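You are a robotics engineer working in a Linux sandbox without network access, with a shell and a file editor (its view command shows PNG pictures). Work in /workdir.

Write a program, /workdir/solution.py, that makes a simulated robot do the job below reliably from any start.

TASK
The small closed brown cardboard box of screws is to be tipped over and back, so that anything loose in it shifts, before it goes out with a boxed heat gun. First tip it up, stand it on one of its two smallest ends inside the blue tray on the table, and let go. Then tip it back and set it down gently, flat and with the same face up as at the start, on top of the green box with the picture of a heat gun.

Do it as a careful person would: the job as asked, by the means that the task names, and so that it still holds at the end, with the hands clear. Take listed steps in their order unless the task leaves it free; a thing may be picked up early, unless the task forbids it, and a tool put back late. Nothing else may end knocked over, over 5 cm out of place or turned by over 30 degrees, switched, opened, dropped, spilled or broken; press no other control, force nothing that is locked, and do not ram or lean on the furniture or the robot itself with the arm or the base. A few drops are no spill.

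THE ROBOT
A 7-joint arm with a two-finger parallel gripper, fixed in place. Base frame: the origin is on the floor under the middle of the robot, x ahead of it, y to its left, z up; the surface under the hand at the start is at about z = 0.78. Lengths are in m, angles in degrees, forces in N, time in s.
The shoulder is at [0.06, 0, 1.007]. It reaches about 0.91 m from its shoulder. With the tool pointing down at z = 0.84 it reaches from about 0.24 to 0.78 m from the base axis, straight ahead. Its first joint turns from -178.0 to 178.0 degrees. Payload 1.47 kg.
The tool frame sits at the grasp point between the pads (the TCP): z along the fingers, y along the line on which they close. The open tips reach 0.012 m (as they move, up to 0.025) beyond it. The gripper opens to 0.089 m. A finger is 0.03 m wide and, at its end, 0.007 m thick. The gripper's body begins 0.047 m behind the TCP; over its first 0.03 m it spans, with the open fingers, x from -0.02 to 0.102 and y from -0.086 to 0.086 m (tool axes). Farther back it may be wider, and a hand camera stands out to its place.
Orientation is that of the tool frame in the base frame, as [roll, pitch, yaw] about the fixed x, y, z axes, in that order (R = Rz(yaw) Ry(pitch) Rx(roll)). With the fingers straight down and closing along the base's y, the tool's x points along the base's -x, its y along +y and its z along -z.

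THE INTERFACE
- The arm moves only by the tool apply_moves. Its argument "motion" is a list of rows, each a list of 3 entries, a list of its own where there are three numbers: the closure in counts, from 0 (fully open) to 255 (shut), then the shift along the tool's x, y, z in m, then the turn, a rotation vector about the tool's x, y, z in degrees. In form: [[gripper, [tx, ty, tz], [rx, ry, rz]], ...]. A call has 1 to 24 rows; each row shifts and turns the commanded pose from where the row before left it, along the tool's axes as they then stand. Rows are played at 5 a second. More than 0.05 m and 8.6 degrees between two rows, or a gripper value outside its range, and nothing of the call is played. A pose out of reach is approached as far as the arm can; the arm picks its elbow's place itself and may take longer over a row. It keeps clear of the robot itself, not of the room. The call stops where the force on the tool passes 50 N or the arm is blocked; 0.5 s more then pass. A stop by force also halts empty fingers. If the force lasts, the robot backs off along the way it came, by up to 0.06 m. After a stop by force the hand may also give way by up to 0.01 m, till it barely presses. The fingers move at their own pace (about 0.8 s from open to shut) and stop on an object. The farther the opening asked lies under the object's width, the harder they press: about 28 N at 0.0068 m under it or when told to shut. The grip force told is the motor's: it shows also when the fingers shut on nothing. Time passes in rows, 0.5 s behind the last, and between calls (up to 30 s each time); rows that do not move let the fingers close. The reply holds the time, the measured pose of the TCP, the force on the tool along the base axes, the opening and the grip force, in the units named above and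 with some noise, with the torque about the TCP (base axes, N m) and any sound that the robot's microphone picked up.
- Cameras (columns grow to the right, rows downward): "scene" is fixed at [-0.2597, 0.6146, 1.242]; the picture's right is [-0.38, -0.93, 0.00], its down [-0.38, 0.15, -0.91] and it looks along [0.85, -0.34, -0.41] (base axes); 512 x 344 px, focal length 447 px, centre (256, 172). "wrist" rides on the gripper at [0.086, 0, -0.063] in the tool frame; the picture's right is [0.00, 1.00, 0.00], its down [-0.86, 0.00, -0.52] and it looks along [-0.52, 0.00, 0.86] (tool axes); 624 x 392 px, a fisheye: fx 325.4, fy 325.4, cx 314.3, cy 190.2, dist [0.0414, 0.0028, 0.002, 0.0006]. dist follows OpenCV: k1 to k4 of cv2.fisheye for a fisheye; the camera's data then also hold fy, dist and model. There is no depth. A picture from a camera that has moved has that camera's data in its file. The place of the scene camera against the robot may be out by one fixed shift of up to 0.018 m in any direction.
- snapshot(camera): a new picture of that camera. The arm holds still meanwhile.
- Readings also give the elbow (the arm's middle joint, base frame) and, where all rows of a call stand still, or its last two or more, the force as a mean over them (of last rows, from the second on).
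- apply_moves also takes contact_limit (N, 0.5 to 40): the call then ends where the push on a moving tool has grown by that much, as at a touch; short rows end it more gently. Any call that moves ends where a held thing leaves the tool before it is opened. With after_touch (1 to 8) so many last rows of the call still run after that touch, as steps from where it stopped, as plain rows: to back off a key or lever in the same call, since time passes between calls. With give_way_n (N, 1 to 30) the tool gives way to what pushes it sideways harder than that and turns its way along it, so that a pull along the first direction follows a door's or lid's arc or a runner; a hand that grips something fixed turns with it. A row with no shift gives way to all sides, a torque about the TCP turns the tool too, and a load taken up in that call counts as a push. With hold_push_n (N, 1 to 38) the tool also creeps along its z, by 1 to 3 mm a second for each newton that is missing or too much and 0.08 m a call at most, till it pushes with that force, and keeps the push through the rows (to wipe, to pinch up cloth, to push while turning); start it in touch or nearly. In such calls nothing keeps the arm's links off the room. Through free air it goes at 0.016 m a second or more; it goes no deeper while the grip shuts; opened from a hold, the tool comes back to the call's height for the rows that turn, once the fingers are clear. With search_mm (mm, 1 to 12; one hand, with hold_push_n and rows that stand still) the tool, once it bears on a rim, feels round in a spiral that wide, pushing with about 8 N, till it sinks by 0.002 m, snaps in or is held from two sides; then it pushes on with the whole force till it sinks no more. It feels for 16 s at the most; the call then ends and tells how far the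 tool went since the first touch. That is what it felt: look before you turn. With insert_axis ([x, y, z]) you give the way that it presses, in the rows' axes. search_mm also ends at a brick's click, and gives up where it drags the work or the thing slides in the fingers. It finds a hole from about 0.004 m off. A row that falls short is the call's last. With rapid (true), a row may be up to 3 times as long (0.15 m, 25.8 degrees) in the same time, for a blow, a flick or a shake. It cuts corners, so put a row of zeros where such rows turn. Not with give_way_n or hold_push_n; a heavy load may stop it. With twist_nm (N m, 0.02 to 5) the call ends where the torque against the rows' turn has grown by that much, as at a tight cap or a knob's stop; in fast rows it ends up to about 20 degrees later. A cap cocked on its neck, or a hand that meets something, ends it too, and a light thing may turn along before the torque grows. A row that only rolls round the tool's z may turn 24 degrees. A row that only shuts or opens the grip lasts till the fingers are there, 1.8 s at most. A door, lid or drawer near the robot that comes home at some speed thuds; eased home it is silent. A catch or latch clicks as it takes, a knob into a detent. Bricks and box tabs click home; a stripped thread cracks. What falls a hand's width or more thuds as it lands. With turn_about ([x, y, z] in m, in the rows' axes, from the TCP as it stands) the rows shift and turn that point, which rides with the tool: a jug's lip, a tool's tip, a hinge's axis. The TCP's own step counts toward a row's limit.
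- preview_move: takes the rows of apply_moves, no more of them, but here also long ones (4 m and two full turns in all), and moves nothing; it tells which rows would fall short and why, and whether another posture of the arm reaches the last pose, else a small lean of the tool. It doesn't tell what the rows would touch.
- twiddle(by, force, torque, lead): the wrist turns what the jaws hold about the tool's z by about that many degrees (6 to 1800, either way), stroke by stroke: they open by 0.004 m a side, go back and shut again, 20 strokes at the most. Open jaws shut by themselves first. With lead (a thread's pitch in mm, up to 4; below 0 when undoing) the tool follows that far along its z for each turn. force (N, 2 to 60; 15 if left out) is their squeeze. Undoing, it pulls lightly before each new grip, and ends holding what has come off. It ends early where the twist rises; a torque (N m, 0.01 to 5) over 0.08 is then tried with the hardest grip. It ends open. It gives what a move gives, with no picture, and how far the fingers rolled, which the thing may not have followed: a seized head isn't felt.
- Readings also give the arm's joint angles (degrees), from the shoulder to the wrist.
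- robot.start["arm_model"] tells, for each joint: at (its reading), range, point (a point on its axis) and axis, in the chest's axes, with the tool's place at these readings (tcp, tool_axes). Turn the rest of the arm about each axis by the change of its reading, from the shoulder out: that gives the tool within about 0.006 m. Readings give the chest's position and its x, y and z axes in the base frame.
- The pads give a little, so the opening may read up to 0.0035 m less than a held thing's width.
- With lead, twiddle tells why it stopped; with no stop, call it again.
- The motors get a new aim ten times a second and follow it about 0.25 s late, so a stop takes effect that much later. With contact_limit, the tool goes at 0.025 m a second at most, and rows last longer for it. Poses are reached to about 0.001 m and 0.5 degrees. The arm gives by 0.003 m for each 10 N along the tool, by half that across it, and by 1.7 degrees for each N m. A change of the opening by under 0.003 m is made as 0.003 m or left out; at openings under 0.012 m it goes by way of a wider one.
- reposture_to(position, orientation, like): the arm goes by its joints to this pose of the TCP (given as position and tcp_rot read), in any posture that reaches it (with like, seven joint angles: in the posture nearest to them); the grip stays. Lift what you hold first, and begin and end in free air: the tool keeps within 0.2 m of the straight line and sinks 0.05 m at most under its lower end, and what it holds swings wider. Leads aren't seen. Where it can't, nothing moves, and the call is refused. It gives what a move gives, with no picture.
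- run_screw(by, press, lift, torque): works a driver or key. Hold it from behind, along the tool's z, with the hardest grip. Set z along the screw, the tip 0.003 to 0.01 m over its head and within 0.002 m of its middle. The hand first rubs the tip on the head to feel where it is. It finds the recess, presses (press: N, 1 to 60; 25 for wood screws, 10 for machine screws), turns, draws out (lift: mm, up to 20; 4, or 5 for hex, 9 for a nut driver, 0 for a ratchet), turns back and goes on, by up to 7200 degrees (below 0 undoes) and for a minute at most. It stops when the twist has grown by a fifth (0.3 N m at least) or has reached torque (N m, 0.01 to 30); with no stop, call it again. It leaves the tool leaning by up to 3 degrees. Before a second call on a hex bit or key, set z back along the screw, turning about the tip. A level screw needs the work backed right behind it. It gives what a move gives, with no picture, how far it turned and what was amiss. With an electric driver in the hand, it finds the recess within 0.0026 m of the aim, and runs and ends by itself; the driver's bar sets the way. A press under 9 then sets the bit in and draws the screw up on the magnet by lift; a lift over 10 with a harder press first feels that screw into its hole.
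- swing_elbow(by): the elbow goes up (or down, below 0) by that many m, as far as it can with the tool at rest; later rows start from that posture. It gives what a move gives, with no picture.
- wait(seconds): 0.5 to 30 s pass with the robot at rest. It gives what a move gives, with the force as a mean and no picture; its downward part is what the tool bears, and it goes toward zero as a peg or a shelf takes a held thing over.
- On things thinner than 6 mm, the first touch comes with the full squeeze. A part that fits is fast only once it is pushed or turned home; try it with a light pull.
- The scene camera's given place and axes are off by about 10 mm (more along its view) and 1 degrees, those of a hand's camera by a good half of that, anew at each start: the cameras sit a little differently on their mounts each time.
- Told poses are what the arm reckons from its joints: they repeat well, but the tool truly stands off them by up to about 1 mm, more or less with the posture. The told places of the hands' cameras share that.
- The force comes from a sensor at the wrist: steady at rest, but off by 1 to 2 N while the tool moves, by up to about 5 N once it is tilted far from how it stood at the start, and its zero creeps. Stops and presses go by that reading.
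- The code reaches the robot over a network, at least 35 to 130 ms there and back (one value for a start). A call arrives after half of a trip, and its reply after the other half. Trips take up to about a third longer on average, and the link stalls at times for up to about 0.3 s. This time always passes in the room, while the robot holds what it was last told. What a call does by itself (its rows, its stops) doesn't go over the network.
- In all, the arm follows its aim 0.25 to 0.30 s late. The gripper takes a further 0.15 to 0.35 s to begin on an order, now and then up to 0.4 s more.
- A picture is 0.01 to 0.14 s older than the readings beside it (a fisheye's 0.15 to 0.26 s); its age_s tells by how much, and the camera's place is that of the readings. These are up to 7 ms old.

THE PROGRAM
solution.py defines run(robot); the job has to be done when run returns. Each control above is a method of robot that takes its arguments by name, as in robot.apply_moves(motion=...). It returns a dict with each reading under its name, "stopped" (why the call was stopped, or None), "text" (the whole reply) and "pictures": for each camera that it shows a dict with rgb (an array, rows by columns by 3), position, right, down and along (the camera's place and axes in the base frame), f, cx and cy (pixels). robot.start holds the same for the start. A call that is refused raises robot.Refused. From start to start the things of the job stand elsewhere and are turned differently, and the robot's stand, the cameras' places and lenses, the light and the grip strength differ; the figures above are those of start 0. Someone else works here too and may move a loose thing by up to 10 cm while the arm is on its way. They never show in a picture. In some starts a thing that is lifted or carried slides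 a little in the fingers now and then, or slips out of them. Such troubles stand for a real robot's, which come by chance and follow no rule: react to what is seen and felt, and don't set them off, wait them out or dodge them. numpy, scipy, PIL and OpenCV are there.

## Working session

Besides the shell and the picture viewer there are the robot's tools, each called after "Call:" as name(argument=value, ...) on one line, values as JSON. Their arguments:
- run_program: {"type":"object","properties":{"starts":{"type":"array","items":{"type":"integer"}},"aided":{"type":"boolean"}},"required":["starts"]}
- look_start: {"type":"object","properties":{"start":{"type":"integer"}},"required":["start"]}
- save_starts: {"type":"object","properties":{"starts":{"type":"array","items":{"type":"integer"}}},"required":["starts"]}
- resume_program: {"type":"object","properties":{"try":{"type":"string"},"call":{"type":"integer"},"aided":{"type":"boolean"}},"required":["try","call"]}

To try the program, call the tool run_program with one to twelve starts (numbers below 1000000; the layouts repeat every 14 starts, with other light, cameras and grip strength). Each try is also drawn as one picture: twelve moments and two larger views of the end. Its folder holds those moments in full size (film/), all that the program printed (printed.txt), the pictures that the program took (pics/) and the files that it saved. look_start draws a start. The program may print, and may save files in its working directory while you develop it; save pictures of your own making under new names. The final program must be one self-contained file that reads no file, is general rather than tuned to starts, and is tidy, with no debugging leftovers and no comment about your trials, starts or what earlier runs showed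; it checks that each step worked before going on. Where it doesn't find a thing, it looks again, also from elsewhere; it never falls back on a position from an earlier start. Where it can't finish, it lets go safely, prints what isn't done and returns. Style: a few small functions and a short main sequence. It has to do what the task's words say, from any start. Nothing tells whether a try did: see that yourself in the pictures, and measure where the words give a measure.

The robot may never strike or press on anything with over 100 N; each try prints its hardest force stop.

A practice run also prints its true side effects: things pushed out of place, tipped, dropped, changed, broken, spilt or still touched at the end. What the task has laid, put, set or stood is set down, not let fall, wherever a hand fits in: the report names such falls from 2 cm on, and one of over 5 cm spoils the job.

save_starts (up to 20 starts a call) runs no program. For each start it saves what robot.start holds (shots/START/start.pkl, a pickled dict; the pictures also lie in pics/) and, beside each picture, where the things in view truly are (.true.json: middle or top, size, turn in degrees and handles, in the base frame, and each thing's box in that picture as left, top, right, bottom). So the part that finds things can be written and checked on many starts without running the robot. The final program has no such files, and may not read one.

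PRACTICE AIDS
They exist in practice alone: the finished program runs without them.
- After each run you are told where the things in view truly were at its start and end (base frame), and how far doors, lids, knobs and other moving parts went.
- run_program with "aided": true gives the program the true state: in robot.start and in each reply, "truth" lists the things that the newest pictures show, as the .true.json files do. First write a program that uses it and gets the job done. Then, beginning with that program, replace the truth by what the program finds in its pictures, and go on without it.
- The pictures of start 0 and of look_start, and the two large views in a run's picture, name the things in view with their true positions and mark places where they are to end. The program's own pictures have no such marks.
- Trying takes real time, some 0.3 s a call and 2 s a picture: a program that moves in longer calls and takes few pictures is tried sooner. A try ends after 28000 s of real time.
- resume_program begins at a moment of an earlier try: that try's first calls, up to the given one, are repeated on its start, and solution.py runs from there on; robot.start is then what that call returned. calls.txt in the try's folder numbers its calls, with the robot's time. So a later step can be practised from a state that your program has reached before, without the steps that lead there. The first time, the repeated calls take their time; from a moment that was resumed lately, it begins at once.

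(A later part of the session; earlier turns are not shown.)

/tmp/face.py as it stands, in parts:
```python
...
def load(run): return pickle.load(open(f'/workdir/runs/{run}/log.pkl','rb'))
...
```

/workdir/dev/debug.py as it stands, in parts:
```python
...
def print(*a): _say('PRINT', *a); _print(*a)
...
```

```bash
cd /workdir; cat dev/b_see.py; cat dev/debug.py; cat dev/build.sh; cat dev/grips.py; cat dev/sum.py; cat dev/tr.sh; ls runs | tail -15
```

```text
# ---------------------------------------------------------------- seeing

class View:
    """One picture, with its camera's frame and the ray of each pixel."""

    def __init__(self, picture, mount=np.eye(4), white=None):
        self.rgb = cv2.GaussianBlur(picture["rgb"].astype(np.float32), (0, 0), 0.8) + 4
        self.white = bench_colour(self.rgb) if white is None else white
        self.told = np.eye(4)
        self.told[:3] = np.transpose([picture[k] for k in ("right", "down", "along", "position")])
        self.camera = self.told @ mount
        self.centre = np.array([picture["cx"], picture["cy"]])
        self.focus = np.array([picture["f"], picture.get("fy", picture["f"])])
        self.angles = np.linspace(0, 1.4, 400)
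        self.radii = np.tan(self.angles)
        if "dist" in picture:
            self.radii = self.angles * np.polyval([*picture["dist"][::-1], 1], self.angles ** 2)
        xy = (np.dstack(np.indices(self.rgb.shape[:2])[::-1]) - self.centre) / self.focus
        radius = norm(xy, axis=2, keepdims=True) + 1e-9
        angle = np.interp(radius, self.radii, self.angles)
        self.rays = np.dstack([xy / radius * np.sin(angle), np.cos(angle)])
        self.clear = np.zeros(self.rgb.shape[:2], bool)  # the pixels that the hand leaves free
        self.clear[3:-3, 3:-3] = True
        self.on_tray = np.zeros_like(self.clear)  # where the tray is the background

    def beside(self, shape, T, pixels=5):
        return outside(shape, T, self.camera, self.rays) > pixels

    def mask(self, colour):
        r, g, b = np.moveaxis(self.rgb / self.white, -1, 0)
        red, blue = np.log(r / g), np.log(b / g)
        tests = {"blue": (blue > 0.3, blue - red > 0.4, b - g > 0.08),
                 "brown": (red > 0.1, blue < -0.17, red > -0.3 * blue, red < -1.3 * blue, r > 0.2),
                 "green": (red < -0.22, blue < -0.1, g > 0.5),
                 "grey": (abs(red) < 0.1, abs(blue) < 0.12, g > 0.5),
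                 "black": (r < 0.4, g < 0.4, b < 0.4, blue < 0.2, red > -0.2)}[colour]
        found = np.all(tests, 0)
        if colour == "brown":  # the tray's shade takes the colour out of cardboard
            found |= self.on_tray & (blue - red < 0.25)
        return cv2.morphologyEx(np.uint8(found), cv2.MORPH_OPEN, np.ones((3, 3), np.uint8))

    def on_level(self, rays, z):
        """Where the rays come down to that height."""
        rays = rays @ self.camera[:3, :3].T
        far = (z - self.camera[2, 3]) / np.minimum(rays[..., 2:], -1e-3)
        return self.camera[:3, 3] + far * rays

    def sample(self, layer, points):
        """A layer of the picture's size, read where a grid of points shows; 0 out of sight."""
        p = carry(inv(self.camera), points)
        off = norm(p[..., :2], axis=-1, keepdims=True) + 1e-9
        radius = np.interp(np.arctan2(off, p[..., 2:]), self.angles, self.radii)
        pixels = self.centre + self.focus * radius * p[..., :2] / off
        return cv2.remap(np.float32(layer * self.clear), np.float32(pixels), None, cv2.INTER_LINEAR)


def bench_colour(rgb):
    pixels = rgb[::3, ::3].reshape(-1, 3)
    grey = pixels[(np.ptp(np.log(pixels), axis=1) < 0.35) & (pixels.max(1) < 250)]
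    if len(grey) < 50:
        return np.full(3, 128.0)
    return np.median(grey[grey[:, 1] >= 0.75 * np.percentile(grey[:, 1], 92)], 0)


def level_grid(middle, z, half, step):
    line = np.arange(-half, half + step / 2, step)
    x, y = np.meshgrid(middle[0] + line, middle[1] + line)
    return np.dstack([x, y, np.full_like(x, z)])


def outside(shape, T, camera, rays):
    """By how many pixels each ray passes outside the shape's silhouette."""
    local = inv(T) @ camera
    nearest = np.ones(rays.shape[:-1])
    for middle, size in shape:
        eye, half, planes = local[:3, 3] - middle, np.array(size) / 2, []
        for (i, j), a, b in product(((0, 1), (1, 2), (2, 0)), (-1, 1), (-1, 1)):
            if (a * eye[i] > half[i]) != (b * eye[j] > half[j]):
                n = np.zeros(3)
                n[i], n[j] = b * half[j] - eye[j], eye[i] - a * half[i]
                planes.append(rays @ (n @ local[:3, :3] * np.sign(n @ eye) / norm(n)))
        nearest = np.minimum(nearest, np.max(planes, 0) if planes else -1)
    return nearest / PIXEL + 0.5


def border(mask):
    return mask > cv2.erode(mask, np.ones((3, 3), np.uint8))


def outline(view, mask):
    rays = view.rays[border(mask) & view.clear]
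    return rays[::len(rays) // 300 + 1]


def patches(view, kind, T, pixels):
    """The patches of the kind's colour that lie for a good part on or near its shape at T.

    Things of the same colour behind it are parted from it where the shade jumps."""
    def belonging(mask):
        labels = cv2.connectedComponents(mask, connectivity=4)[1]
        return mask & (np.bincount(labels.ravel(), near.ravel() - 0.3) > 0)[labels]

    mask, near = view.mask(kind.colour), ~view.beside(kind.shape, T, pixels)
    shade = np.log(cv2.GaussianBlur(view.rgb.sum(2), (0, 0), 1))
    even = mask & (np.hypot(*np.gradient(shade)) < 0.04)
    rest = mask & ~cv2.dilate(even & ~belonging(even), np.ones((5, 5)))
    return belonging(cv2.morphologyEx(rest, cv2.MORPH_OPEN, np.ones((5, 5))))


def solve(misfit, leeway, scales=(12, 4, 1.2)):
    """Robust least squares from coarse to fine, within seven times each unknown's leeway."""
    x = np.zeros(len(leeway))
    for scale in scales:
        x = least_squares(lambda x: np.r_[misfit(x * leeway), np.repeat(x, 8)], x, bounds=(-7, 7),
                          loss="cauchy", f_scale=scale, max_nfev=15, ftol=1e-4).x
    return x * leeway


def proof(view, kind, mask, T):
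    """The share of the shape's visible outline along which the colour ends."""
    miss = outside(kind.shape, T, view.camera, view.rays[::2, ::2])
    clear = view.clear[::2, ::2]
    edge, ring = (abs(miss) < 1) & clear, (miss > 4) & (miss < 12) & clear
    if edge.sum() < 30 or not ring.any():
        return 0.0
    far = cv2.distanceTransform((~border(mask)).astype(np.uint8), cv2.DIST_L2, 3)[::2, ::2]
    return np.mean(np.exp(-(np.minimum(far[edge], 20) / 3.5) ** 2)) - mask[::2, ::2][ring].mean()


def best(fits):
    return max(fits, key=lambda fit: fit[0], default=(0.0, None))


def fit(view, kind, mask, T, leeway, move=slid):
    """(proof, pose) after moving the shape from T onto the mask.

    The move's fourth unknown only takes up the camera's errors and is left out of the pose."""
    rays = outline(view, mask)
    x = solve(lambda x: outside(kind.shape, move(T, *x), view.camera, rays), leeway)
    return proof(view, kind, mask, move(T, *x)), move(T, *x[:3])


def detect(view, kind, rests):
    """The best (proof, pose) in the view; rests(view, ray) tells how a thing there may lie."""
    count, labels, stats, _ = cv2.connectedComponentsWithStats(view.mask(kind.colour))
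    size, fits = kind.shape[0][1], []
    for k in [k for k in range(1, count) if stats[k, 4] > 80]:
        for rest, yaw in product(rests(view, view.rays[labels == k].mean(0)), range(0, 180, 36)):
            area = stats[k, 4] * (PIXEL * norm(rest[:3, 3] - view.camera[:3, 3])) ** 2
            if 0.1 < area / np.prod(sorted(size)[1:]) < 4:
                score, T = fit(view, kind, np.uint8(labels == k), slid(rest, 0, 0, yaw), kind.leeway)
                in_sight = view.sample(1, carry(T, CUBE * size)[None]).mean()
                fits.append((score * min(1, 0.2 + in_sight), T))
    return best(fits)


def lid_pattern(yaw):
    """Where the heat gun box's lid is green (+) and where it and its surroundings are not (-)."""
    pattern = np.zeros((81, 81), np.float32)
    for value, corners in LID:
        points = carry(pose(turn=yaw * UP), np.c_[corners, np.zeros(len(corners))] / 1000)
        cv2.fillPoly(pattern, [np.int32(np.round(points[:, :2] / LID_STEP) + 40)], value)
    return np.float32(pattern / np.where(pattern > 0, (pattern > 0).sum(), (pattern < 0).sum()) / 2)


def detect_carton(view):
    """(proof, pose) of the heat gun box, known by the picture on its lid."""
    grid = level_grid(view.camera[:2, 3], CARTON_TOP, 0.6, LID_STEP)
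    green, fits = view.sample(2.0 * view.mask("green") - 1, grid), []
    for yaw in range(0, 360, 4):
        _, score, _, (i, j) = cv2.minMaxLoc(cv2.matchTemplate(green, lid_pattern(yaw), cv2.TM_CCORR))
        fits.append((score, pose(grid[j + 40, i + 40] - 0.04 * UP, yaw * UP)))
    return best(fits)


def lid_agreement(view, carton):
    """From -1 to 1, how little the part of the lid that is in sight speaks against that pose."""
    grid = level_grid(carton[:3, 3], CARTON_TOP, 40 * LID_STEP, LID_STEP)
    votes = view.sample(2.0 * view.mask("green") - 1, grid) * lid_pattern(bearing(carton[:3, 0]))
    return (votes.sum() + 0.02) / (abs(votes).sum() + 0.02)


def calibrate(views, tray):
    """How the hand camera truly sits, and the tray's pose, from several views of the tray."""
    seen = [(view.told, outline(view, patches(view, TRAY, tray, 30))) for view in views]
    x = solve(lambda x: np.concatenate([
        outside(TRAY.shape, slid(tray, *x[6:]), told @ pose(x[:3], x[3:6]), rays)
        for told, rays in seen]), [0.006] * 3 + [0.3] * 3 + [0.03, 0.03, 20], (25, 12, 4, 1.5))
    return pose(x[:3], x[3:6]), slid(tray, *x[6:])


def bench_frame(points, votes):
    """The bench as (frame, width): the strip with the most votes, x pointing away from the robot."""
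    strips = []
    for angle in bearing(points[votes > 0].mean(0)) + np.arange(-75, 76):
        total = np.cumsum(np.histogram(points @ ahead(angle), 150, (0, 1.5), weights=votes)[0])
        far = np.argmax(total - np.minimum.accumulate(total))
        near = far - np.argmin(total[far::-1])
        frame = pose((near + far + 2) / 200 * ahead(angle), angle * UP)
        strips.append((total[far] - total[near], (frame, (far - near) / 100)))
    return best(strips)[1]




# ======== development logging only
import pickle as _pickle, time as _time, traceback as _tb
_LOG, _OUT = [], []
def _say(*a):
    _OUT.append(' '.join(str(x) for x in a))
np.set_printoptions(suppress=True, precision=4, linewidth=200)
class _Spy:
    def __init__(s, r): s.r = r; s.start = r.start; s.Refused = r.Refused; _LOG.append(('start', {}, r.start)); s.truth = None
    def __getattr__(s, n):
        def call(**k):
            try: r = getattr(s.r, n)(**k)
            except s.Refused as e: _say('   REFUSED', n, e); raise
            _LOG.append((n, k, r))
            if 'position' in r:
                s.T = pose(r['position']); s.T[:3, :3] = Rotation.from_euler('xyz', r['tcp_rot'], degrees=True).as_matrix()
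                extra = [l for l in r['text'].split('\n') if l.split(':')[0] not in ('time_s','position','tcp_rot','contact_force','ft_torque','finger_gap','finger_force','joint angles','elbow','chest position','chest axes','mean force',"joints allow a turn about the tool's z of")]
                _say(f'   #{len(_LOG)-1}', n[:5], len(k.get('motion', [])), k.get('contact_limit', ''), r['time_s'], r['position'], r['tcp_rot'], np.round(r['joint angles']).astype(int).tolist(), 'F', r['contact_force'], r['finger_gap'], r['finger_force'], (r['stopped'] or '')[:70], extra or '')
            else: _say(f'   #{len(_LOG)-1}', n)
            for t in r.get('truth', []):
                if t['name'] == 'small screw box' and (n == 'snapshot' or t['centre'] != s.truth):
                    s.truth = t['centre']; _say('      truth', t['centre'], t.get('yaw'), t.get('tilt'), 'in tool', carry(inv(s.T), t['centre'])[0].round(3))
            return r
        return call
def _brief(x):
    if isinstance(x, np.ndarray) and x.shape == (4, 4): return f'T({x[:3,3]} rv{Rotation.from_matrix(x[:3,:3]).as_euler("xyz",degrees=True).round(1)})'
    if isinstance(x, Grasp): return f'G(front{x.front} tilt {x.tilt} carry {x.carry_tilt} up{x.up} w{x.width})'
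    if isinstance(x, Way): return 'way'
    if isinstance(x, Place): return x.spots.__name__ + '/%.2f' % x.carry_height
    if isinstance(x, Kind): return x.name
    if isinstance(x, np.ndarray) and x.size > 16: return f'arr{x.shape}'
    if isinstance(x, (View, Cell)) or callable(x): return '.'
    if type(x) in (tuple, list): return '(' + ', '.join(_brief(y) for y in x) + ')'
    if isinstance(x, float): return '%.3f' % x
    return str(x)
def _wrap(name, after=None):
    f = globals()[name]
    def g(*a, **k):
        t = _time.process_time()
        try: r = f(*a, **k)
        except Trouble as e: _say(name, 'TROUBLE', e); raise
        _say(name, _brief([x for x in a if isinstance(x, (Kind, Place))]), '->', _brief(r), after(*a) if after else '', '%.1fs' % (_time.process_time() - t)); return r
    globals()[name] = g
import warnings as _w; _w.filterwarnings('ignore', 'Gimbal')
for _n in ('search', 'calibrate', 'plan_transfer', 'detect_carton', 'lid_agreement', 'plan_drag', 'let_go'): _wrap(_n)
_wrap('has_slid', lambda c, v: _brief(c.hold))
_wrap('track', lambda v, k, T: 'proof %.2f' % fit(v, k, patches(v, k, T, 10), T, (0.004, 0.004, 2, 0.001))[0])
_wrap('name_faces', lambda b, l, f: 'last %s fell %s' % (_brief(l), f))
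_print = print
def print(*a): _say('PRINT', *a); _print(*a)
_run = run
def run(robot):
    try: _run(_Spy(robot))
    finally:
        open('trace.txt', 'w').write('\n'.join(_OUT) + '\n'); _pickle.dump(_LOG, open('log.pkl', 'wb'))
cd /workdir; cat dev/a_head.py dev/b_see.py dev/c_move.py dev/d_job.py > dev/core.py
if [ "$1" = final ]; then cp dev/core.py solution.py; else cat dev/core.py dev/debug.py > solution.py; fi
python3 -c "import solution" && wc -l dev/core.py; rm -rf __pycache__
import sys,glob,re
for pat in sys.argv[1:]:
  for d in sorted(glob.glob(f'/workdir/runs/{pat}*')):
    try: L=open(d+'/trace.txt').read().split('\n')
    except: continue
    out=[]; prev=0; allf=[]
    for l in L:
        m=re.search(r'\] (0\.\d+) (\d+\.\d)',l[l.find(' F '):]) if ' F ' in l else None
        if m:
            g,f=float(m[1]),float(m[2])
            if f>3: allf.append(f)
            if f>3 and prev<3: out.append('%.1f/%.0f'%(1000*g,f))
            prev=f
        if 'crack' in l: out.append('CRACK')
    print(d.split('/')[-1].replace('_start','s'),' '.join(out[:4]),'max',max(allf,default=0),end=' | ')
import sys,glob,re
for pat in sys.argv[1:]:
  for d in sorted(glob.glob(f'/workdir/runs/{pat}*')):
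    L=open(d+'/trace.txt').read().split('\n'); ev=[]; last=None
    for i,l in enumerate(L):
        m=re.match(r'\s+truth \[(.*?)\] (\S+) (\S+)',l)
        if m: last=(eval(m[1]),m[2],m[3])
        nxt=next((re.match(r'\s+truth \[(.*?)\] (\S+) (\S+)',x) for x in L[i:] if x.startswith('      truth')),None) if l.startswith('PRINT Look') else None
        if l.startswith('PRINT Look'):
            w=l[21:]; t='slip' if 'slipped' in w else 'moved' if 'screw box is not where' in w else 'stopped' if 'stopped' in w else w
            ev.append(t+(f'[z{eval(nxt[1])[2]} t{nxt[3]}]' if nxt else ''))
        if ' wait ' in l and last: ev.append(f'rest[z{last[0][2]} t{last[2]}]')
        if l.startswith('plan_drag') and 'way' in l: ev.append('drag')
        if l.startswith('has_slid') and 'True' in l: ev.append('slid')
        if l.startswith('PRINT Not'): ev.append(l)
    print(d.split('/')[-1],' '.join(ev),'END',last)
#!/bin/sh
# compact trace: RUN [width] 
grep -v -e '^bench_frame' -e '^detect_carton' -e 'snapshot$' /workdir/runs/$1/trace.txt | uniq | sed -e 's/np.float64//g; s/array//g; s/  */ /g; s/\[ /[/g; s/, /,/g; s/stopped in row \([0-9]*\): the force on the tool changed.*/TOUCH \1/; s/ F \[[^]]*\]//; s/ apply//; s/\[[-0-9]*\(,[-0-9]*\)\{6\}\]//; s/(screw box)//' | cut -c1-${2:-150}
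018_start112
018_start89
018_start97
019_start113
019_start114
019_start115
019_start116
019_start117
019_start118
019_start119
019_start120
019_start121
019_start122
019_start123
019_start124
```

```bash
cd /workdir/dev; head -60 /workdir/runs/019_start123/trace.txt | cut -c1-260; ls /workdir/runs/019_start123; cat /workdir/runs/019_start123/printed.txt | head -20
```

```text
   #1 apply 4  1.7 [0.2023, 0.3527, 1.1199] [-180.0, 0.0, 179.9] [67, -18, 1, 110, 0, 88, -112] F [0.0, 0.0, 0.1] 0.0889 0.0  
      truth [0.125, 0.695, 0.797] -135.0 0 in tool [0.078 0.342 0.323]
   #2 repos 0  4.1 [0.2093, 0.3489, 1.1197] [179.9, -10.1, 96.8] [63, -26, 0, 119, 6, 78, -34] F [0.1, 0.0, -0.2] 0.0889 0.0  
   #3 apply 7  6.2 [0.2994, 0.3897, 1.0799] [-180.0, -30.9, 121.7] [68, -13, -20, 118, 27, 68, -83] F [0.1, 0.3, 0.2] 0.0889 0.2  
   #4 snapshot
      truth [0.125, 0.695, 0.797] -135.0 0 in tool [0.156 0.012 0.423]
   #5 apply 18  10.9 [0.1852, 0.4604, 1.0809] [-179.8, -30.8, 11.8] [26, -17, 54, 115, -17, 64, 75] F [-0.2, -0.1, -0.1] 0.0889 0.1  
   #6 snapshot
      truth [0.125, 0.695, 0.797] -135.0 0 in tool [-0.155 -0.241  0.239]
calibrate () -> (T([0.0013 0.0007 0.0121] rv[ 0.1 -0.1  0. ]), T([0.2646 0.4768 0.84  ] rv[  0.    0.  -50.6]))  0.1s
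detect_carton () -> (0.302, T([0.1128 0.2402 0.82  ] rv[   0.    0. -152.]))  0.1s
detect_carton () -> (0.347, T([0.4741 0.2924 0.82  ] rv[   0.    0. -100.]))  0.1s
   #7 apply 13  14.8 [0.1089, 0.6714, 1.079] [179.8, -30.8, 85.9] [39, 27, 59, 89, -33, 48, 19] F [-0.1, -0.1, 0.0] 0.0889 0.1  
   #8 snapshot
      truth [0.125, 0.695, 0.797] -135.0 0 in tool [-0.123  0.013  0.255]
detect_carton () -> (0.429, T([-0.1179  0.727   0.82  ] rv[  0.   0. 120.]))  0.1s
   #9 apply 9  17.7 [-0.0985, 0.6492, 1.0798] [179.9, -31.4, 103.6] [53, 27, 64, 91, -36, 48, 21] F [-0.1, 0.4, 0.2] 0.0889 0.1  
   #10 snapshot
      truth [0.125, 0.695, 0.797] -135.0 0 in tool [-0.154  0.228  0.238]
detect_carton () -> (0.434, T([-0.4229  0.6834  0.82  ] rv[ 0.  0. -4.]))  0.1s
   #11 apply 17  22.2 [0.2888, 0.4641, 1.0813] [179.7, -30.5, 64.3] [-44, 33, 120, 122, -44, 50, 30] F [-0.3, 0.1, 0.1] 0.0889 0.0  
   #12 snapshot
      truth [0.125, 0.695, 0.797] -135.0 0 in tool [-0.026 -0.249  0.313]
detect_carton () -> (0.357, T([0.0314 0.5811 0.82  ] rv[  0.   0. 128.]))  0.1s
   #13 apply 19  27.1 [0.6356, 0.1302, 1.078] [-179.6, -30.9, 12.5] [-68, 38, 100, 108, -54, 55, 34] F [-0.5, -0.3, -0.1] 0.0889 0.0  
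   #14 snapshot
      truth [0.125, 0.695, 0.797] -135.0 0 in tool [-0.467 -0.662  0.053]
detect_carton () -> (0.491, T([0.5844 0.2577 0.82  ] rv[ 0.  0. 52.]))  0.1s
   #15 apply 8  29.8 [0.5121, 0.2216, 1.079] [179.7, -31.3, 26.2] [-78, 42, 121, 124, -54, 56, 37] F [-0.3, -0.3, 0.0] 0.0889 0.1  
   #16 snapshot
      truth [0.125, 0.695, 0.797] -135.0 0 in tool [-0.265 -0.597  0.166]
detect_carton () -> (0.870, T([0.5273 0.3088 0.82  ] rv[   0.    0. -136.]))  0.1s
   #17 apply 5  31.8 [0.4606, 0.2655, 1.0805] [-179.7, -31.1, 33.1] [-76, 44, 126, 128, -52, 57, 37] F [-0.3, -0.2, -0.1] 0.0889 0.0  
   #18 snapshot
      truth [0.125, 0.695, 0.797] -135.0 0 in tool [-0.186 -0.542  0.222]
detect_carton () -> (0.927, T([0.5295 0.3063 0.82  ] rv[   0.    0. -136.]))  0.1s
search (heat gun box) -> (T([0.5295 0.3063 0.82  ] rv[   0.    0. -136.]), .)  1.7s
   #19 apply 20  37.3 [0.1082, 0.6699, 1.0792] [180.0, -30.8, 86.0] [36, 28, 63, 89, -36, 49, 21] F [-0.2, 0.0, 0.2] 0.0889 0.1  
   #20 snapshot
      truth [0.125, 0.695, 0.797] -135.0 0 in tool [-0.122  0.015  0.256]
search (screw box) -> (T([0.1251 0.6957 0.7975] rv[ 0.   0.  45.4]), .)  0.3s
plan_transfer (tray_spots/0.96) -> None  0.0s
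plan_transfer (bench_spots/0.00) -> (G(front[0. 1. 0.] tilt 7.5 carry 7.5 up[0. 0. 1.] w0.07), way)  2.5s
   #21 apply 10  43.0 [0.1246, 0.6955, 0.8752] [-179.8, -7.5, 135.6] [56, 62, 56, 59, -43, 74, -35] F [0.0, 0.1, 0.2] 0.0889 0.0  
   #22 snapshot
      truth [0.125, 0.695, 0.797] -135.0 0 in tool [-0.011  0.     0.077]
track (screw box) -> T([0.1261 0.6952 0.7975] rv[ 0.   0.  45.6]) proof 0.95 0.1s
   #23 apply 3  44.5 [0.1257, 0.6951, 0.8753] [-179.8, -7.5, 135.6] [55, 62, 56, 59, -43, 74, -35] F [-0.3, -0.1, -0.2] 0.0889 0.1  
   #24 apply 5 6 48.4 [0.1262, 0.6953, 0.8044] [179.8, -7.3, 135.2] [55, 66, 53, 64, -46, 66, -33] F [-0.1, 0.2, 0.0] 0.0889 0.0  
   #25 snapshot
      truth [0.125, 0.695, 0.797] -135.0 0 in tool [-0.    -0.001  0.007]
track (screw box) -> T([0.1265 0.6954 0.7975] rv[ 0.  0. 45.]) proof 0.96 0.1s
   #26 apply 3 6 49.9 [0.1269, 0.696, 0.8047] [-179.9, -8.0, 135.2] [55, 66, 53, 64, -45, 65, -34] F [-0.1, 0.1, -0.1] 0.0889 0.1  
   #27 apply 6  53.2 [0.1272, 0.6958, 0.8063] [-179.9, -8.0, 135.2] [55, 66, 53, 64, -45, 66, -34] F [-0.6, 0.3, 1.3] 0.0652 16.9  
      truth [0.126, 0.696, 0.798] -135.0 0 in tool [-0.    -0.001  0.008]
   #28 apply 5  54.9 [0.1267, 0.6961, 0.8344] [179.9, -7.3, 135.2] [55, 64, 54, 62, -44, 69, -34] F [-0.1, 0.1, -0.7] 0.0648 17.3  
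      truth [0.125, 0.696, 0.826] -135.0 1 in tool [ 0.    -0.001  0.008]
   #29 snapshot
      truth [0.125, 0.696, 0.826] -135.0 1 in tool [ 0.    -0.001  0.008]
has_slid () -> False T([-0.001  -0.0008  0.0087] rv[172.    0.1  90.2]) 0.2s
calls.txt
film
film.png
log.pkl
pics
printed.txt
solution.py
trace.txt
Looking again: the fingers got no hold by which to lift the screw box.
Looking again: the fingers got no hold by which to lift the screw box.
Looking again: the fingers got no hold by which to lift the screw box.
Looking again: the fingers got no hold by which to lift the screw box.
Looking again: the fingers got no hold by which to lift the screw box.
Looking again: the fingers got no hold by which to lift the screw box.
Looking again: the fingers got no hold by which to lift the screw box.
Looking again: the fingers got no hold by which to lift the screw box.
Looking again: the fingers got no hold by which to lift the screw box.
Looking again: the fingers got no hold by which to lift the screw box.
Looking again: the fingers got no hold by which to lift the screw box.
Looking again: the fingers got no hold by which to lift the screw box.
Looking again: the fingers got no hold by which to lift the screw box.
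Looking again: the fingers got no hold by which to lift the screw box.
Looking again: the fingers got no hold by which to lift the screw box.
Looking again: the screw box is not where it was.
Looking again: the fingers got no hold by which to lift the screw box.
Looking again: the fingers got no hold by which to lift the screw box.
Looking again: the screw box is not where it was.
Looking again: the fingers got no hold by which to lift the screw box.
```

```bash
cd /workdir/dev; python3 grips.py 015 016 018 019 | tr '|' '\n'
```

```text
015s66 68.3/24 68.9/24 max 24.7 
 015s72 68.4/24 68.0/23 max 24.0 
 015s73  max 0 
 015s74 65.5/17 65.5/18 max 17.9 
 015s75 67.9/22 68.3/22 max 22.5 
 015s76 68.4/24 66.9/24 66.5/22 66.9/22 max 24.5 
 015s77 68.4/24 68.4/23 68.4/24 68.1/23 max 24.7 
 015s78 68.3/23 68.3/24 max 24.2 
 015s79 68.4/20 68.8/20 68.4/20 68.4/20 max 20.9 
 015s80 68.4/23 68.4/24 max 23.8 
 015s81 68.5/22 67.9/22 67.9/22 max 22.2 
 015s82 68.4/24 68.4/25 68.4/24 max 25.1 
 016s73 66.1/22 65.2/18 max 22.9 
 016s76 68.4/24 68.4/24 68.4/23 68.0/22 max 24.2 
 016s83 68.3/19 68.3/20 max 19.9 
 016s84 68.4/25 68.4/24 68.4/25 68.4/24 max 25.3 
 016s85 68.3/18 68.3/20 68.3/20 68.3/20 max 19.9 
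 016s86 68.0/23 68.0/22 68.0/23 68.0/22 max 23.2 
 016s87 67.9/20 67.9/20 max 20.9 
 016s88 68.4/23 68.4/23 max 24.0 
 016s89 68.8/24 68.4/24 68.8/22 68.4/24 max 24.8 
 016s90 68.3/18 68.3/19 68.7/20 max 19.6 
 016s91 68.5/24 67.8/24 67.8/24 max 24.8 
 016s92 68.3/24 68.3/24 max 24.1 
 018s103 68.3/21 68.3/22 max 22.4 
 018s104 68.5/24 68.5/23 68.5/23 max 23.9 
 018s105 65.7/22 65.7/21 65.7/21 max 23.0 
 018s106 68.4/24 68.4/24 68.4/24 68.8/26 max 26.1 
 018s107 68.4/18 68.4/18 max 19.3 
 018s108 68.4/20 68.4/20 max 20.6 
 018s109 68.3/24 68.3/25 68.3/25 max 25.6 
 018s110 68.5/24 68.5/25 68.5/24 max 25.3 
 018s111 68.5/21 68.5/20 68.5/22 34.1/22 max 22.1 
 018s112 68.3/24 68.8/26 max 25.9 
 018s89 68.8/25 68.4/24 max 24.7 
 018s97 68.5/24 68.5/24 68.5/23 max 24.2 
 019s113 68.5/24 68.5/25 68.5/26 68.5/25 max 25.5 
 019s114 68.5/24 68.5/24 68.5/24 68.9/25 max 25.8 
 019s115 68.4/24 68.4/24 max 24.4 
 019s116 68.4/24 68.4/23 max 24.1 
 019s117 67.5/22 67.1/21 max 22.4 
 019s118 68.0/24 67.6/22 66.4/25 max 24.6 
 019s119 68.4/21 68.4/22 68.4/21 68.4/22 max 22.2 
 019s120 67.8/23 68.5/24 max 23.9 
 019s121 68.4/24 68.1/24 68.4/23 68.4/23 max 24.1 
 019s122 68.4/24 68.4/25 max 25.4 
 019s123 65.2/17 CRACK 64.4/16 64.4/16 max 17.3 
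 019s124 68.4/20 68.4/22 68.4/22 max 22.1 
 
```

```bash
cd /workdir/dev; sed -n 60,100p /workdir/runs/019_start123/trace.txt | cut -c1-260; for r in 015_start74 016_start73 018_start105 015_start76 019_start118 019_start117; do echo == $r; grep -e '^plan_transfer.*G(' -e 'apply 6  ' /workdir/runs/$r/trace.txt | cut -c1-200 | grep -v ' 0.0889 ' ; done
```

```text
has_slid () -> False T([-0.001  -0.0008  0.0087] rv[172.    0.1  90.2]) 0.2s
   #30 apply 15  62.1 [0.0407, 0.639, 0.8371] [179.8, -7.4, 50.9] [62, 45, 42, 87, -40, 58, 65] F [-0.1, 0.1, -0.6] 0.0644 15.1  ['heard: crack']
      truth [0.039, 0.639, 0.825] 141.0 0 in tool [-0.003 -0.001  0.012]
   #31 snapshot
      truth [0.039, 0.639, 0.825] 141.0 0 in tool [-0.003 -0.001  0.012]
has_slid () -> False T([-0.001  -0.0008  0.0087] rv[172.    0.1  90.2]) 0.2s
   #32 apply 4 8 63.9 [0.0403, 0.6399, 0.8364] [-180.0, -8.0, 50.9] [63, 44, 41, 87, -40, 57, 65] F [-0.1, 0.0, -0.5] 0.0644 15.4  
      truth [0.039, 0.64, 0.825] 141.0 1 in tool [-0.002 -0.001  0.011]
   #33 apply 18 2.5 68.4 [0.0405, 0.6396, 0.8097] [-179.9, -8.0, 50.9] [63, 47, 40, 88, -42, 54, 66] F [0.0, -0.1, 0.3] 0.0644 15.5 stopped in row 18: the force on the tool changed by as much as was ask ["stopped in row 18: the force on the tool changed by as 
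      truth [0.039, 0.64, 0.798] 141.0 1 in tool [-0.002 -0.001  0.012]
   #34 apply 6  70.9 [0.0405, 0.6396, 0.8097] [-180.0, -8.0, 50.9] [63, 47, 40, 88, -42, 54, 66] F [-0.2, -0.2, -0.2] 0.0886 0.0  
      truth [0.039, 0.64, 0.797] 141.0 0 in tool [-0.002 -0.001  0.012]
   #35 apply 7  72.9 [0.0406, 0.6395, 0.8806] [-179.8, -8.1, 50.9] [62, 41, 43, 86, -37, 61, 63] F [-0.3, 0.0, -0.2] 0.0886 0.2  
   #36 wait 0  75.0 [0.0406, 0.6394, 0.8803] [-179.9, -8.1, 50.9] [62, 41, 43, 86, -37, 61, 63] F [-0.3, -0.2, -0.2] 0.0886 0.0  
   #37 snapshot
      truth [0.039, 0.64, 0.797] 141.0 0 in tool [-0.012 -0.001  0.082]
track (screw box) -> T([0.0384 0.6385 0.7975] rv[  0.    0.  -39.5]) proof 0.66 0.1s
plan_transfer (tray_spots/0.96) -> (G(front[0. 1. 0.] tilt 52.5 carry 52.5 up[-0. -1. -0.] w0.07), way)  0.9s
   #38 apply 9  78.8 [0.0202, 0.6169, 0.8777] [-179.9, -52.3, 50.4] [80, 25, 26, 114, -91, 47, 121] F [-0.3, -0.3, -0.5] 0.0886 0.0  
   #39 snapshot
      truth [0.039, 0.64, 0.797] 141.0 0 in tool [-0.046 -0.     0.073]
track (screw box) -> T([0.0379 0.6411 0.7975] rv[  0.    0.  -38.9]) proof 0.67 0.1s
   #40 apply 3  80.4 [0.0201, 0.6192, 0.8776] [179.7, -52.7, 51.2] [80, 26, 26, 114, -92, 47, 121] F [-0.5, -0.1, -0.3] 0.0886 0.1  
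   #41 apply 5 6 84.2 [0.0206, 0.6195, 0.8082] [-179.6, -52.8, 51.1] [82, 34, 24, 112, -101, 48, 131] F [-0.5, -0.2, -0.3] 0.0886 0.1  
   #42 snapshot
      truth [0.039, 0.64, 0.797] 141.0 0 in tool [0.008 0.002 0.029]
track (screw box) -> T([0.0431 0.6434 0.7975] rv[  0.    0.  -38.8]) proof 0.82 0.1s
   #43 apply 3 6 85.9 [0.0249, 0.622, 0.8078] [180.0, -52.2, 51.0] [82, 34, 24, 111, -100, 48, 130] F [-0.7, -0.2, -0.2] 0.0886 0.0  
   #44 apply 6  88.3 [0.0249, 0.6219, 0.8082] [180.0, -52.2, 51.0] [82, 34, 24, 111, -100, 48, 130] F [-0.7, 0.1, 0.0] 0.0644 16.2  
      truth [0.039, 0.641, 0.798] 141.0 0 in tool [ 0.006 -0.001  0.025]
   #45 apply 6  90.8 [0.0249, 0.6219, 0.8082] [-180.0, -52.1, 51.0] [82, 34, 24, 111, -100, 48, 130] F [-0.7, 0.0, -0.5] 0.0886 0.1  
      truth [0.039, 0.641, 0.797] 141.0 0 in tool [ 0.006 -0.001  0.026]
PRINT Looking again: the fingers got no hold by which to lift the screw box.
   #46 apply 7  92.9 [0.0252, 0.6216, 0.878] [-180.0, -52.2, 51.0] [79, 26, 26, 113, -92, 47, 120] F [-0.5, -0.1, -0.3] 0.0886 0.0  
let_go () -> None  0.0s
   #47 apply 17  97.0 [0.0391, 0.3795, 1.1199] [-180.0, 0.1, 51.0] [70, -19, 18, 110, 6, 88, 36] F [-0.1, 0.2, -0.3] 0.0886 0.2  
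   #48 repos 0  99.2 [0.21, 0.3488, 1.1196] [179.9, -10.1, 96.8] [64, -26, 0, 119, 5, 78, -34] F [-0.3, 0.3, 0.0] 0.0886 0.1  
   #49 apply 8  101.5 [0.2324, 0.4034, 1.0805] [180.0, -30.9, 66.8] [56, -31, 9, 138, 8, 41, -6] F [-0.5, 0.0, -0.2] 0.0886 0.2  
   #50 snapshot
      truth [0.039, 0.641, 0.797] 141.0 0 in tool [-0.024 -0.271  0.316]
search (blue tray) -> (T([0.2648 0.4769 0.84  ] rv[  0.    0.  129.4]), .)  0.5s
== 015_start74
plan_transfer (tray_spots/0.95) -> (G(front[0. 1. 0.] tilt 45.0 carry 45.0 up[-0. -1. -0.] w0.07), way)  0.8s
   #24 apply 6  49.2 [0.1781, 0.5232, 1.0805] [179.7, -31.0, 77.5] [56, -12, 20, 122, 6, 38, -5] F [-1.2, -0.8, -0.7] 0.0299 0.0  
plan_transfer (tray_spots/0.95) -> (G(front[0. 1. 0.] tilt 52.5 carry 52.5 up[-0. -1. -0.] w0.07), way)  0.5s
   #40 apply 6  81.8 [0.1377, 0.5773, 0.8084] [179.9, -52.6, 49.7] [50, 32, 43, 124, -116, 49, 132] F [-1.5, -0.8, -1.9] 0.0655 16.8  
plan_transfer (carton_spots/0.95) -> (G(front[0. 0. 1.] tilt -37.5 carry 52.5 up[0. 0. 1.] w0.07), way)  0.1s
   #55 apply 6  117.6 [0.2666, 0.4235, 0.8625] [179.5, 37.8, 15.0] [27, 35, 33, 95, 7, 83, 42] F [1.0, -0.8, 4.9] 0.0655 17.6  
== 016_start73
plan_transfer (tray_spots/0.95) -> (G(front[-0. -1. -0.] tilt 30.0 carry 30.0 up[0. 1. 0.] w0.07), way)  0.4s
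   #27 apply 6  58.2 [0.2958, 0.5143, 1.0792] [-179.6, -31.0, 65.3] [43, -6, 22, 116, 4, 38, -3] F [-0.2, 0.2, -0.7] 0.0887 0.1  
plan_transfer (tray_spots/0.95) -> (G(front[-0. -1. -0.] tilt 37.5 carry 37.5 up[0. 1. 0.] w0.07), way)  0.6s
   #35 apply 6  73.5 [0.3047, 0.5993, 0.8096] [179.8, -37.5, -33.5] [73, 61, 14, 55, -46, 87, 127] F [0.0, 0.4, 0.9] 0.0661 22.3  
   #43 apply 6  95.6 [0.4068, 0.3914, 0.8631] [179.9, 52.6, -32.5] [10, 38, 26, 96, 32, 77, 51] F [0.2, -0.4, 0.1] 0.0887 0.0  
plan_transfer (carton_spots/0.95) -> (G(front[0. 0. 1.] tilt -37.5 carry 52.5 up[0. 0. 1.] w0.07), way)  0.2s
   #51 apply 6  110.9 [0.3996, 0.3926, 0.8631] [179.9, 37.4, -32.4] [14, 29, 25, 103, 26, 66, 56] F [-0.1, -0.3, 3.0] 0.0652 17.9  
   #59 apply 6  132.3 [0.6696, 0.2077, 0.8838] [-180.0, -52.7, -12.3] [27, 24, -4, 112, -94, 26, 119] F [-0.3, 0.9, -0.6] 0.0887 0.1  
== 018_start105
plan_transfer (bench_spots/0.00) -> (G(front[0. 1. 0.] tilt -7.5 carry -7.5 up[0. 0. 1.] w0.07), way)  1.8s
   #17 apply 6  34.3 [0.0877, 0.5899, 0.8055] [179.9, 7.4, 134.5] [82, 38, 8, 91, -12, 58, -38] F [-0.4, -0.6, 3.4] 0.0657 22.5  
   #25 apply 6  51.3 [0.041, 0.5611, 0.8057] [179.9, 7.3, 60.5] [90, 33, 0, 98, 4, 56, 28] F [0.2, 0.1, 0.0] 0.0883 0.1  
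plan_transfer (tray_spots/0.96) -> (G(front[0. 1. 0.] tilt 52.5 carry 52.5 up[-0. -1. -0.] w0.07), way)  0.6s
   #35 apply 6  68.0 [0.0275, 0.5406, 0.8078] [180.0, -52.5, 60.2] [118, 21, -18, 129, -112, 29, 147] F [-0.6, 0.0, -0.1] 0.0657 21.2  
   #44 apply 6  91.2 [0.2153, 0.426, 0.8601] [-180.0, 37.4, 38.4] [93, 39, -40, 91, 32, 98, 6] F [0.7, 0.3, 0.2] 0.0883 0.0  
plan_transfer (carton_spots/0.96) -> (G(front[0. 0. 1.] tilt -37.5 carry 52.5 up[0. 0. 1.] w0.07), way)  0.1s
   #52 apply 6  104.9 [0.2089, 0.4231, 0.8623] [-179.9, 37.6, 37.4] [93, 37, -40, 93, 32, 97, 7] F [0.9, 0.0, 0.6] 0.0657 21.3  
   #61 apply 6  127.8 [0.4648, 0.2139, 0.8842] [-180.0, -52.4, -19.7] [88, -2, -44, 144, -84, 46, 131] F [-0.4, -0.4, 0.4] 0.0883 0.0  
== 015_start76
plan_transfer (bench_spots/0.00) -> (G(front[0. 1. 0.] tilt 0.0 carry 0.0 up[0. 0. 1.] w0.07), way)  2.8s
   #17 apply 6  36.7 [0.1292, 0.6945, 0.8034] [-179.9, -0.2, 133.8] [86, 58, -4, 55, 4, 66, -51] F [0.2, -1.1, 2.1] 0.0684 23.8  
   #19 apply 6  42.7 [0.0808, 0.5997, 0.8241] [-179.8, 0.2, 115.2] [94, 34, -7, 94, 5, 52, -30] F [0.1, -0.2, -1.0] 0.068 22.7  
plan_transfer (tray_spots/0.95) -> (G(front[0. 1. 0.] tilt 52.5 carry 52.5 up[-0. -1. -0.] w0.07), way)  0.8s
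   #33 apply 6  67.8 [0.092, 0.5791, 0.8087] [-179.5, -52.8, 115.0] [63, 26, 20, 122, 117, 23, -148] F [-0.6, -0.2, 3.8] 0.0669 24.5  
   #47 apply 6  97.2 [0.3303, 0.3978, 1.08] [180.0, -30.9, 55.8] [52, -22, 4, 132, 2, 39, -2] F [0.1, 0.0, -0.3] 0.0304 0.1  
plan_transfer (bench_spots/0.95) -> (G(front[0. 1. 0.] tilt 15.0 carry 15.0 up[-0. -0. -1.] w0.07), way)  2.0s
   #61 apply 6  135.4 [0.3813, 0.5018, 0.8102] [-179.8, -14.9, -16.3] [56, 33, 6, 100, -25, 47, 95] F [0.1, -0.4, 2.1] 0.0665 22.2  
   #67 apply 6  156.6 [0.0993, 0.6194, 0.811] [-179.9, -14.5, 54.5] [69, 34, 21, 102, -33, 37, 57] F [0.3, -0.1, -0.7] 0.0885 0.2  
plan_transfer (tray_spots/0.95) -> (G(front[0. 1. 0.] tilt 52.5 carry 52.5 up[-0. -1. -0.] w0.07), way)  0.7s
   #77 apply 6  173.2 [0.0867, 0.6011, 0.8083] [-179.9, -52.6, 53.8] [89, 28, 5, 118, -108, 34, 136] F [-0.3, 0.1, 2.0] 0.0669 22.0  
plan_transfer (tray_spots/0.00) -> (G(front[-0. -1. -0.] tilt 30.0 carry 30.0 up[0. 0. 1.] w0.07), way)  1.5s
   #95 apply 6  215.7 [0.3772, 0.5533, 0.8133] [-179.9, -29.9, 6.2] [66, 35, 0, 100, -44, 38, 94] F [0.2, -0.1, 1.5] 0.0669 21.6  
plan_transfer (tray_spots/0.95) -> (G(front[0. 1. 0.] tilt -30.0 carry -30.0 up[0. 1. 0.] w0.07), way)  0.5s
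   #111 apply 6  252.5 [0.3801, 0.5189, 0.8127] [180.0, 30.1, 151.2] [53, 42, 20, 87, -48, 67, -57] F [0.7, -0.2, 2.6] 0.0665 21.4  
plan_transfer (tray_spots/0.95) -> (G(front[-0. -1. -0.] tilt 30.0 carry 30.0 up[0. 1. 0.] w0.07), way)  0.4s
   #129 apply 6  291.6 [0.3764, 0.5237, 0.812] [179.6, -30.2, -20.9] [60, 39, 10, 91, -44, 59, 116] F [0.3, 0.3, 0.0] 0.0669 21.0  
== 019_start118
   #11 apply 6  24.5 [0.1162, 0.6616, 1.0804] [-179.4, -30.8, 84.9] [97, 14, -14, 93, 6, 43, -4] F [0.0, -0.2, -0.4] 0.0304 0.0  
   #18 apply 6  39.1 [0.0927, 0.6378, 0.9085] [179.9, -30.0, 54.1] [118, 25, -30, 108, -14, 27, 49] F [0.0, -0.4, -0.3] 0.0884 0.1  ['stops so far: 1']
plan_transfer (bench_spots/0.00) -> (G(front[0. 1. 0.] tilt 7.5 carry 7.5 up[0. 0. 1.] w0.07), way)  2.2s
   #27 apply 6  57.2 [0.1201, 0.6844, 0.8061] [-179.9, -7.8, 136.1] [94, 51, -17, 70, 24, 57, -65] F [0.0, -0.3, 1.4] 0.068 23.9  ['stops so far: 1']
   #30 apply 6  63.2 [0.0807, 0.5996, 0.8362] [-180.0, -7.3, 115.3] [109, 31, -25, 101, 23, 45, -43] F [-0.1, 0.1, -0.7] 0.0676 23.0  ['stops so far: 1']
   #35 apply 6  73.3 [0.0798, 0.6007, 0.8058] [-179.8, -7.8, 115.3] [107, 34, -22, 102, 25, 41, -45] F [0.0, 0.0, -0.1] 0.0888 0.1  ['stops so far: 1']
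plan_transfer (tray_spots/0.96) -> (G(front[0. 1. 0.] tilt 52.5 carry 52.5 up[-0. -1. -0.] w0.07), way)  0.5s
   #45 apply 6  90.0 [0.0928, 0.5785, 0.8084] [179.9, -52.3, 115.3] [85, 24, -4, 123, 118, 30, -142] F [0.0, 0.2, 0.7] 0.0676 22.2  ['stops so far: 1']
   #54 apply 6  115.1 [0.3985, 0.4976, 0.8629] [179.8, 37.6, 151.6] [105, 46, -49, 93, -6, 56, -83] F [0.1, -0.8, 0.6] 0.0888 0.0  ['stops so far: 1']
plan_transfer (carton_spots/0.96) -> (G(front[0. 0. 1.] tilt -30.0 carry 60.0 up[0. 0. 1.] w0.07), way)  0.1s
   #62 apply 6  129.3 [0.4022, 0.497, 0.8631] [-180.0, 29.7, 152.1] [101, 42, -46, 94, 0, 55, -89] F [-0.6, -0.8, 1.0] 0.0664 24.6  ['stops so far: 1']
   #71 apply 6  152.5 [0.4934, 0.2759, 0.8845] [179.9, -60.3, 63.0] [45, 5, -22, 140, 115, 39, -142] F [-0.1, -0.6, -0.5] 0.0884 0.1  ['stops so far: 1']
== 019_start117
plan_transfer (tray_spots/0.96) -> (G(front[-0. -1. -0.] tilt -30.0 carry -30.0 up[-0. -1. -0.] w0.07), way)  0.7s
   #21 apply 6  42.5 [0.2084, 0.4972, 0.8086] [179.7, 30.2, 88.7] [63, 46, 20, 78, -19, 89, -3] F [-0.6, -1.0, 2.8] 0.0675 22.4  
   #30 apply 6  65.9 [0.3746, 0.2832, 0.8617] [-179.4, -60.0, 112.4] [22, 11, -6, 136, 68, 70, -145] F [0.3, 0.0, 0.0] 0.0884 0.1  
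plan_transfer (carton_spots/0.96) -> (G(front[0. 0. 1.] tilt -37.5 carry 52.5 up[0. 0. 1.] w0.07), way)  0.2s
   #39 apply 6  85.9 [0.3752, 0.2869, 0.8624] [179.9, 37.4, -66.8] [-28, 3, 55, 139, 49, 48, 58] F [0.1, -0.3, 1.6] 0.0671 21.3  
```

```bash
cd /workdir/dev; python3 - <<'E'
import pickle
L=pickle.load(open('/workdir/runs/019_start123/log.pkl','rb'))
for i in (0,22,25,29,31,37,42):
    r=L[i][2]
    print(i,[(t['name'],t.get('size'),t.get('centre'),{k:v for k,v in t.items() if k not in('name','size','centre','box','yaw','tilt')}) for t in r.get('truth',[])])
print(L[27][2]['text']); print(L[30][2]['text']); print(L[27][1]); 
E
grep -rl "line block" /workdir/runs/*/ /workdir/shots /workdir/start0 2>/dev/null | head; cat /workdir/runs/019_start123/calls.txt | sed -n 25,35p
```

```text
0 [('small screw box', [0.07, 0.1, 0.035], [0.125, 0.695, 0.797], {'foot_top_z': [0.78, 0.815]}), ('parts tray', [0.288, 0.188], None, {'top': [0.265, 0.477, 0.784]}), ('sample heat gun box', [0.27, 0.22, 0.08], [0.528, 0.306, 0.82], {'foot_top_z': [0.78, 0.86]}), ('parts tray', [0.3, 0.2, 0.12], [0.265, 0.477, 0.84], {'foot_top_z': [0.78, 0.9]})]
22 [('small screw box', [0.07, 0.1, 0.035], [0.125, 0.695, 0.797], {'foot_top_z': [0.78, 0.815]}), ('sample heat gun box', [0.27, 0.22, 0.08], [0.528, 0.306, 0.82], {'foot_top_z': [0.78, 0.86]}), ('heat gun', [0.252, 0.211, 0.072], [-0.047, 0.861, 0.816], {'foot_top_z': [0.78, 0.852]}), ('parts tray', [0.3, 0.2, 0.12], [0.265, 0.477, 0.84], {'foot_top_z': [0.78, 0.9]})]
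25 [('small screw box', [0.07, 0.1, 0.035], [0.125, 0.695, 0.797], {'foot_top_z': [0.78, 0.815]}), ('sample heat gun box', [0.27, 0.22, 0.08], [0.528, 0.306, 0.82], {'foot_top_z': [0.78, 0.86]}), ('heat gun', [0.252, 0.211, 0.072], [-0.047, 0.861, 0.816], {'foot_top_z': [0.78, 0.852]}), ('parts tray', [0.3, 0.2, 0.12], [0.265, 0.477, 0.84], {'foot_top_z': [0.78, 0.9]})]
29 [('small screw box', [0.07, 0.1, 0.035], [0.125, 0.696, 0.826], {'foot_top_z': [0.808, 0.844]}), ('sample heat gun box', [0.27, 0.22, 0.08], [0.528, 0.306, 0.82], {'foot_top_z': [0.78, 0.86]}), ('heat gun', [0.252, 0.211, 0.072], [-0.047, 0.861, 0.816], {'foot_top_z': [0.78, 0.852]}), ('parts tray', [0.3, 0.2, 0.12], [0.265, 0.477, 0.84], {'foot_top_z': [0.78, 0.9]})]
31 [('small screw box', [0.07, 0.1, 0.035], [0.039, 0.639, 0.825], {'foot_top_z': [0.808, 0.843]}), ('sample heat gun box', [0.27, 0.22, 0.08], [0.528, 0.306, 0.82], {'foot_top_z': [0.78, 0.86]}), ('heat gun', [0.252, 0.211, 0.072], [-0.047, 0.861, 0.816], {'foot_top_z': [0.78, 0.852]}), ('parts tray', [0.3, 0.2, 0.12], [0.265, 0.477, 0.84], {'foot_top_z': [0.78, 0.9]})]
37 [('small screw box', [0.07, 0.1, 0.035], [0.039, 0.64, 0.797], {'foot_top_z': [0.78, 0.815]}), ('sample heat gun box', [0.27, 0.22, 0.08], [0.528, 0.306, 0.82], {'foot_top_z': [0.78, 0.86]}), ('heat gun', [0.252, 0.211, 0.072], [-0.047, 0.861, 0.816], {'foot_top_z': [0.78, 0.852]}), ('parts tray', [0.3, 0.2, 0.12], [0.265, 0.477, 0.84], {'foot_top_z': [0.78, 0.9]})]
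42 [('small screw box', [0.07, 0.1, 0.035], [0.039, 0.64, 0.797], {'foot_top_z': [0.78, 0.815]}), ('sample heat gun box', [0.27, 0.22, 0.08], [0.528, 0.306, 0.82], {'foot_top_z': [0.78, 0.86]}), ('heat gun switch', None, [-0.052, 0.893, 0.816], {'handles': [[-0.052, 0.891, 0.816]], 'moves': 'slides', 'axis': [-1.0, -0.03, 0.0], 'now': 0.0, 'shut_open': [0.0, 0.016]}), ('heat gun', [0.252, 0.211, 0.072], [-0.047, 0.861, 0.816], {'foot_top_z': [0.78, 0.852]}), ('parts tray', [0.3, 0.2, 0.12], [0.265, 0.477, 0.84], {'foot_top_z': [0.78, 0.9]})]
time_s: 53.2
position: [0.1272, 0.6958, 0.8063]
tcp_rot: [-179.9, -8.0, 135.2]
contact_force: [-0.6, 0.3, 1.3]
mean force: [-0.09, -0.04, 1.49]
ft_torque: [0.16, -0.01, 0.0]
finger_gap: 0.0652
finger_force: 16.9
joint angles: [54.6, 65.7, 53.1, 63.5, -45.2, 65.5, -33.6]
elbow: [0.1881, 0.2521, 1.099]
joints allow a turn about the tool's z of: [230.0, -140.0]
chest position: [0.0001, -0.0003, 1.007]
chest axes: [[1.0, 0.0, 0.0], [0.0, 1.0, 0.0001], [0.0, -0.0001, 1.0]]
time_s: 62.1
position: [0.0407, 0.639, 0.8371]
tcp_rot: [179.8, -7.4, 50.9]
contact_force: [-0.1, 0.1, -0.6]
mean force: [-0.06, -0.02, -0.68]
ft_torque: [-0.02, -0.03, -0.01]
finger_gap: 0.0644
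finger_force: 15.1
joint angles: [62.5, 44.7, 41.5, 86.8, -40.0, 57.6, 64.8]
elbow: [0.1369, 0.2238, 1.1869]
joints allow a turn about the tool's z of: [140.0, -250.0]
chest position: [0.0001, -0.0002, 1.007]
chest axes: [[1.0, 0.0, 0.0], [0.0, 1.0, 0.0], [0.0, 0.0, 1.0]]
heard: crack
{'motion': [[86, [0, 0, 0], [0, 0, 0]], [86, [0, 0, 0], [0, 0, 0]], [86, [0, 0, 0], [0, 0, 0]], [86, [0, 0, 0], [0, 0, 0]], [86, [0, 0, 0], [0, 0, 0]], [86, [0, 0, 0], [0, 0, 0]]]}
25 48.5 s snapshot
26 49.9 s apply_moves
27 53.2 s apply_moves
28 54.9 s apply_moves
29 55.0 s snapshot
30 62.1 s apply_moves
31 62.2 s snapshot
32 63.9 s apply_moves
33 68.4 s apply_moves
34 70.9 s apply_moves
35 72.9 s apply_moves
```

```bash
cd /workdir; cat > solution.py <<'E'
def run(robot):
    def grip(mm, n=6):
        c = int(round(255 * (1 - mm / 89)))
        return robot.apply_moves(motion=[[c, [0, 0, 0], [0, 0, 0]]] * n), c
    for mm in (72, 71, 70, 69.5, 69, 68.5, 68, 67.5, 67, 66.5, 66, 69, 68):
        r, c = grip(mm)
        w = robot.wait(seconds=6)
        print(mm, c, r["finger_gap"], r["finger_force"], '->', w["finger_gap"], w["finger_force"], r["contact_force"], [l for l in (r["text"] + "\n" + w["text"]).split("\n") if "heard" in l])
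        grip(82)
E
```

```text
(no output)
```

Call:
resume_program(try="019_start123", call=26, aided=true)

```text
start 123: the program ran to its end; ended at 198 s after 39 calls; force stops 0; side effects: none; picture: runs/020_start123/film.png
truly, at the start (base frame, m): small screw box middle [0.125, 0.695, 0.797], turned -135.0 degrees; parts tray top [0.265, 0.477, 0.784], turned -51.0 degrees; sample heat gun box middle [0.528, 0.306, 0.82], turned -135.0 degrees; parts tray middle [0.265, 0.477, 0.84], turned -51.0 degrees
truly, at the end (base frame, m): small screw box middle [0.126, 0.696, 0.797], turned -135.0 degrees; sample heat gun box middle [0.528, 0.306, 0.82], turned -135.0 degrees; heat gun middle [-0.047, 0.861, 0.816], turned -65.0 degrees; parts tray middle [0.265, 0.477, 0.84], turned -51.0 degrees
72 49 0.072 0.0 -> 0.072 0.0 [-0.2, 0.1, -0.2] []
71 52 0.0709 0.1 -> 0.0709 0.0 [0.0, 0.1, -0.1] []
70 54 0.0698 0.1 -> 0.0698 0.1 [-0.2, 0.0, -0.1] []
69.5 56 0.0695 1.7 -> 0.0695 1.9 [-0.2, 0.3, -0.2] []
69 57 0.0695 2.5 -> 0.0695 2.1 [0.0, 0.2, -0.2] []
68.5 59 0.0695 2.3 -> 0.0695 3.0 [0.2, 0.2, 0.0] []
68 60 0.0695 4.6 -> 0.0695 3.7 [0.1, 0.0, -0.3] []
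67.5 62 0.0691 5.0 -> 0.0691 5.6 [-0.1, 0.2, 0.1] []
67 63 0.0691 6.8 -> 0.0691 7.6 [-0.1, 0.0, -0.1] []
66.5 64 0.0691 7.5 -> 0.0691 7.8 [-0.1, 0.0, 2.3] []
66 66 0.0688 10.1 -> 0.0688 9.9 [0.0, 0.1, 0.1] []
69 57 0.0695 1.4 -> 0.0695 1.2 [-0.1, -0.2, 0.1] []
68 60 0.0695 3.6 -> 0.0695 3.9 [0.1, -0.2, 0.3] []
```

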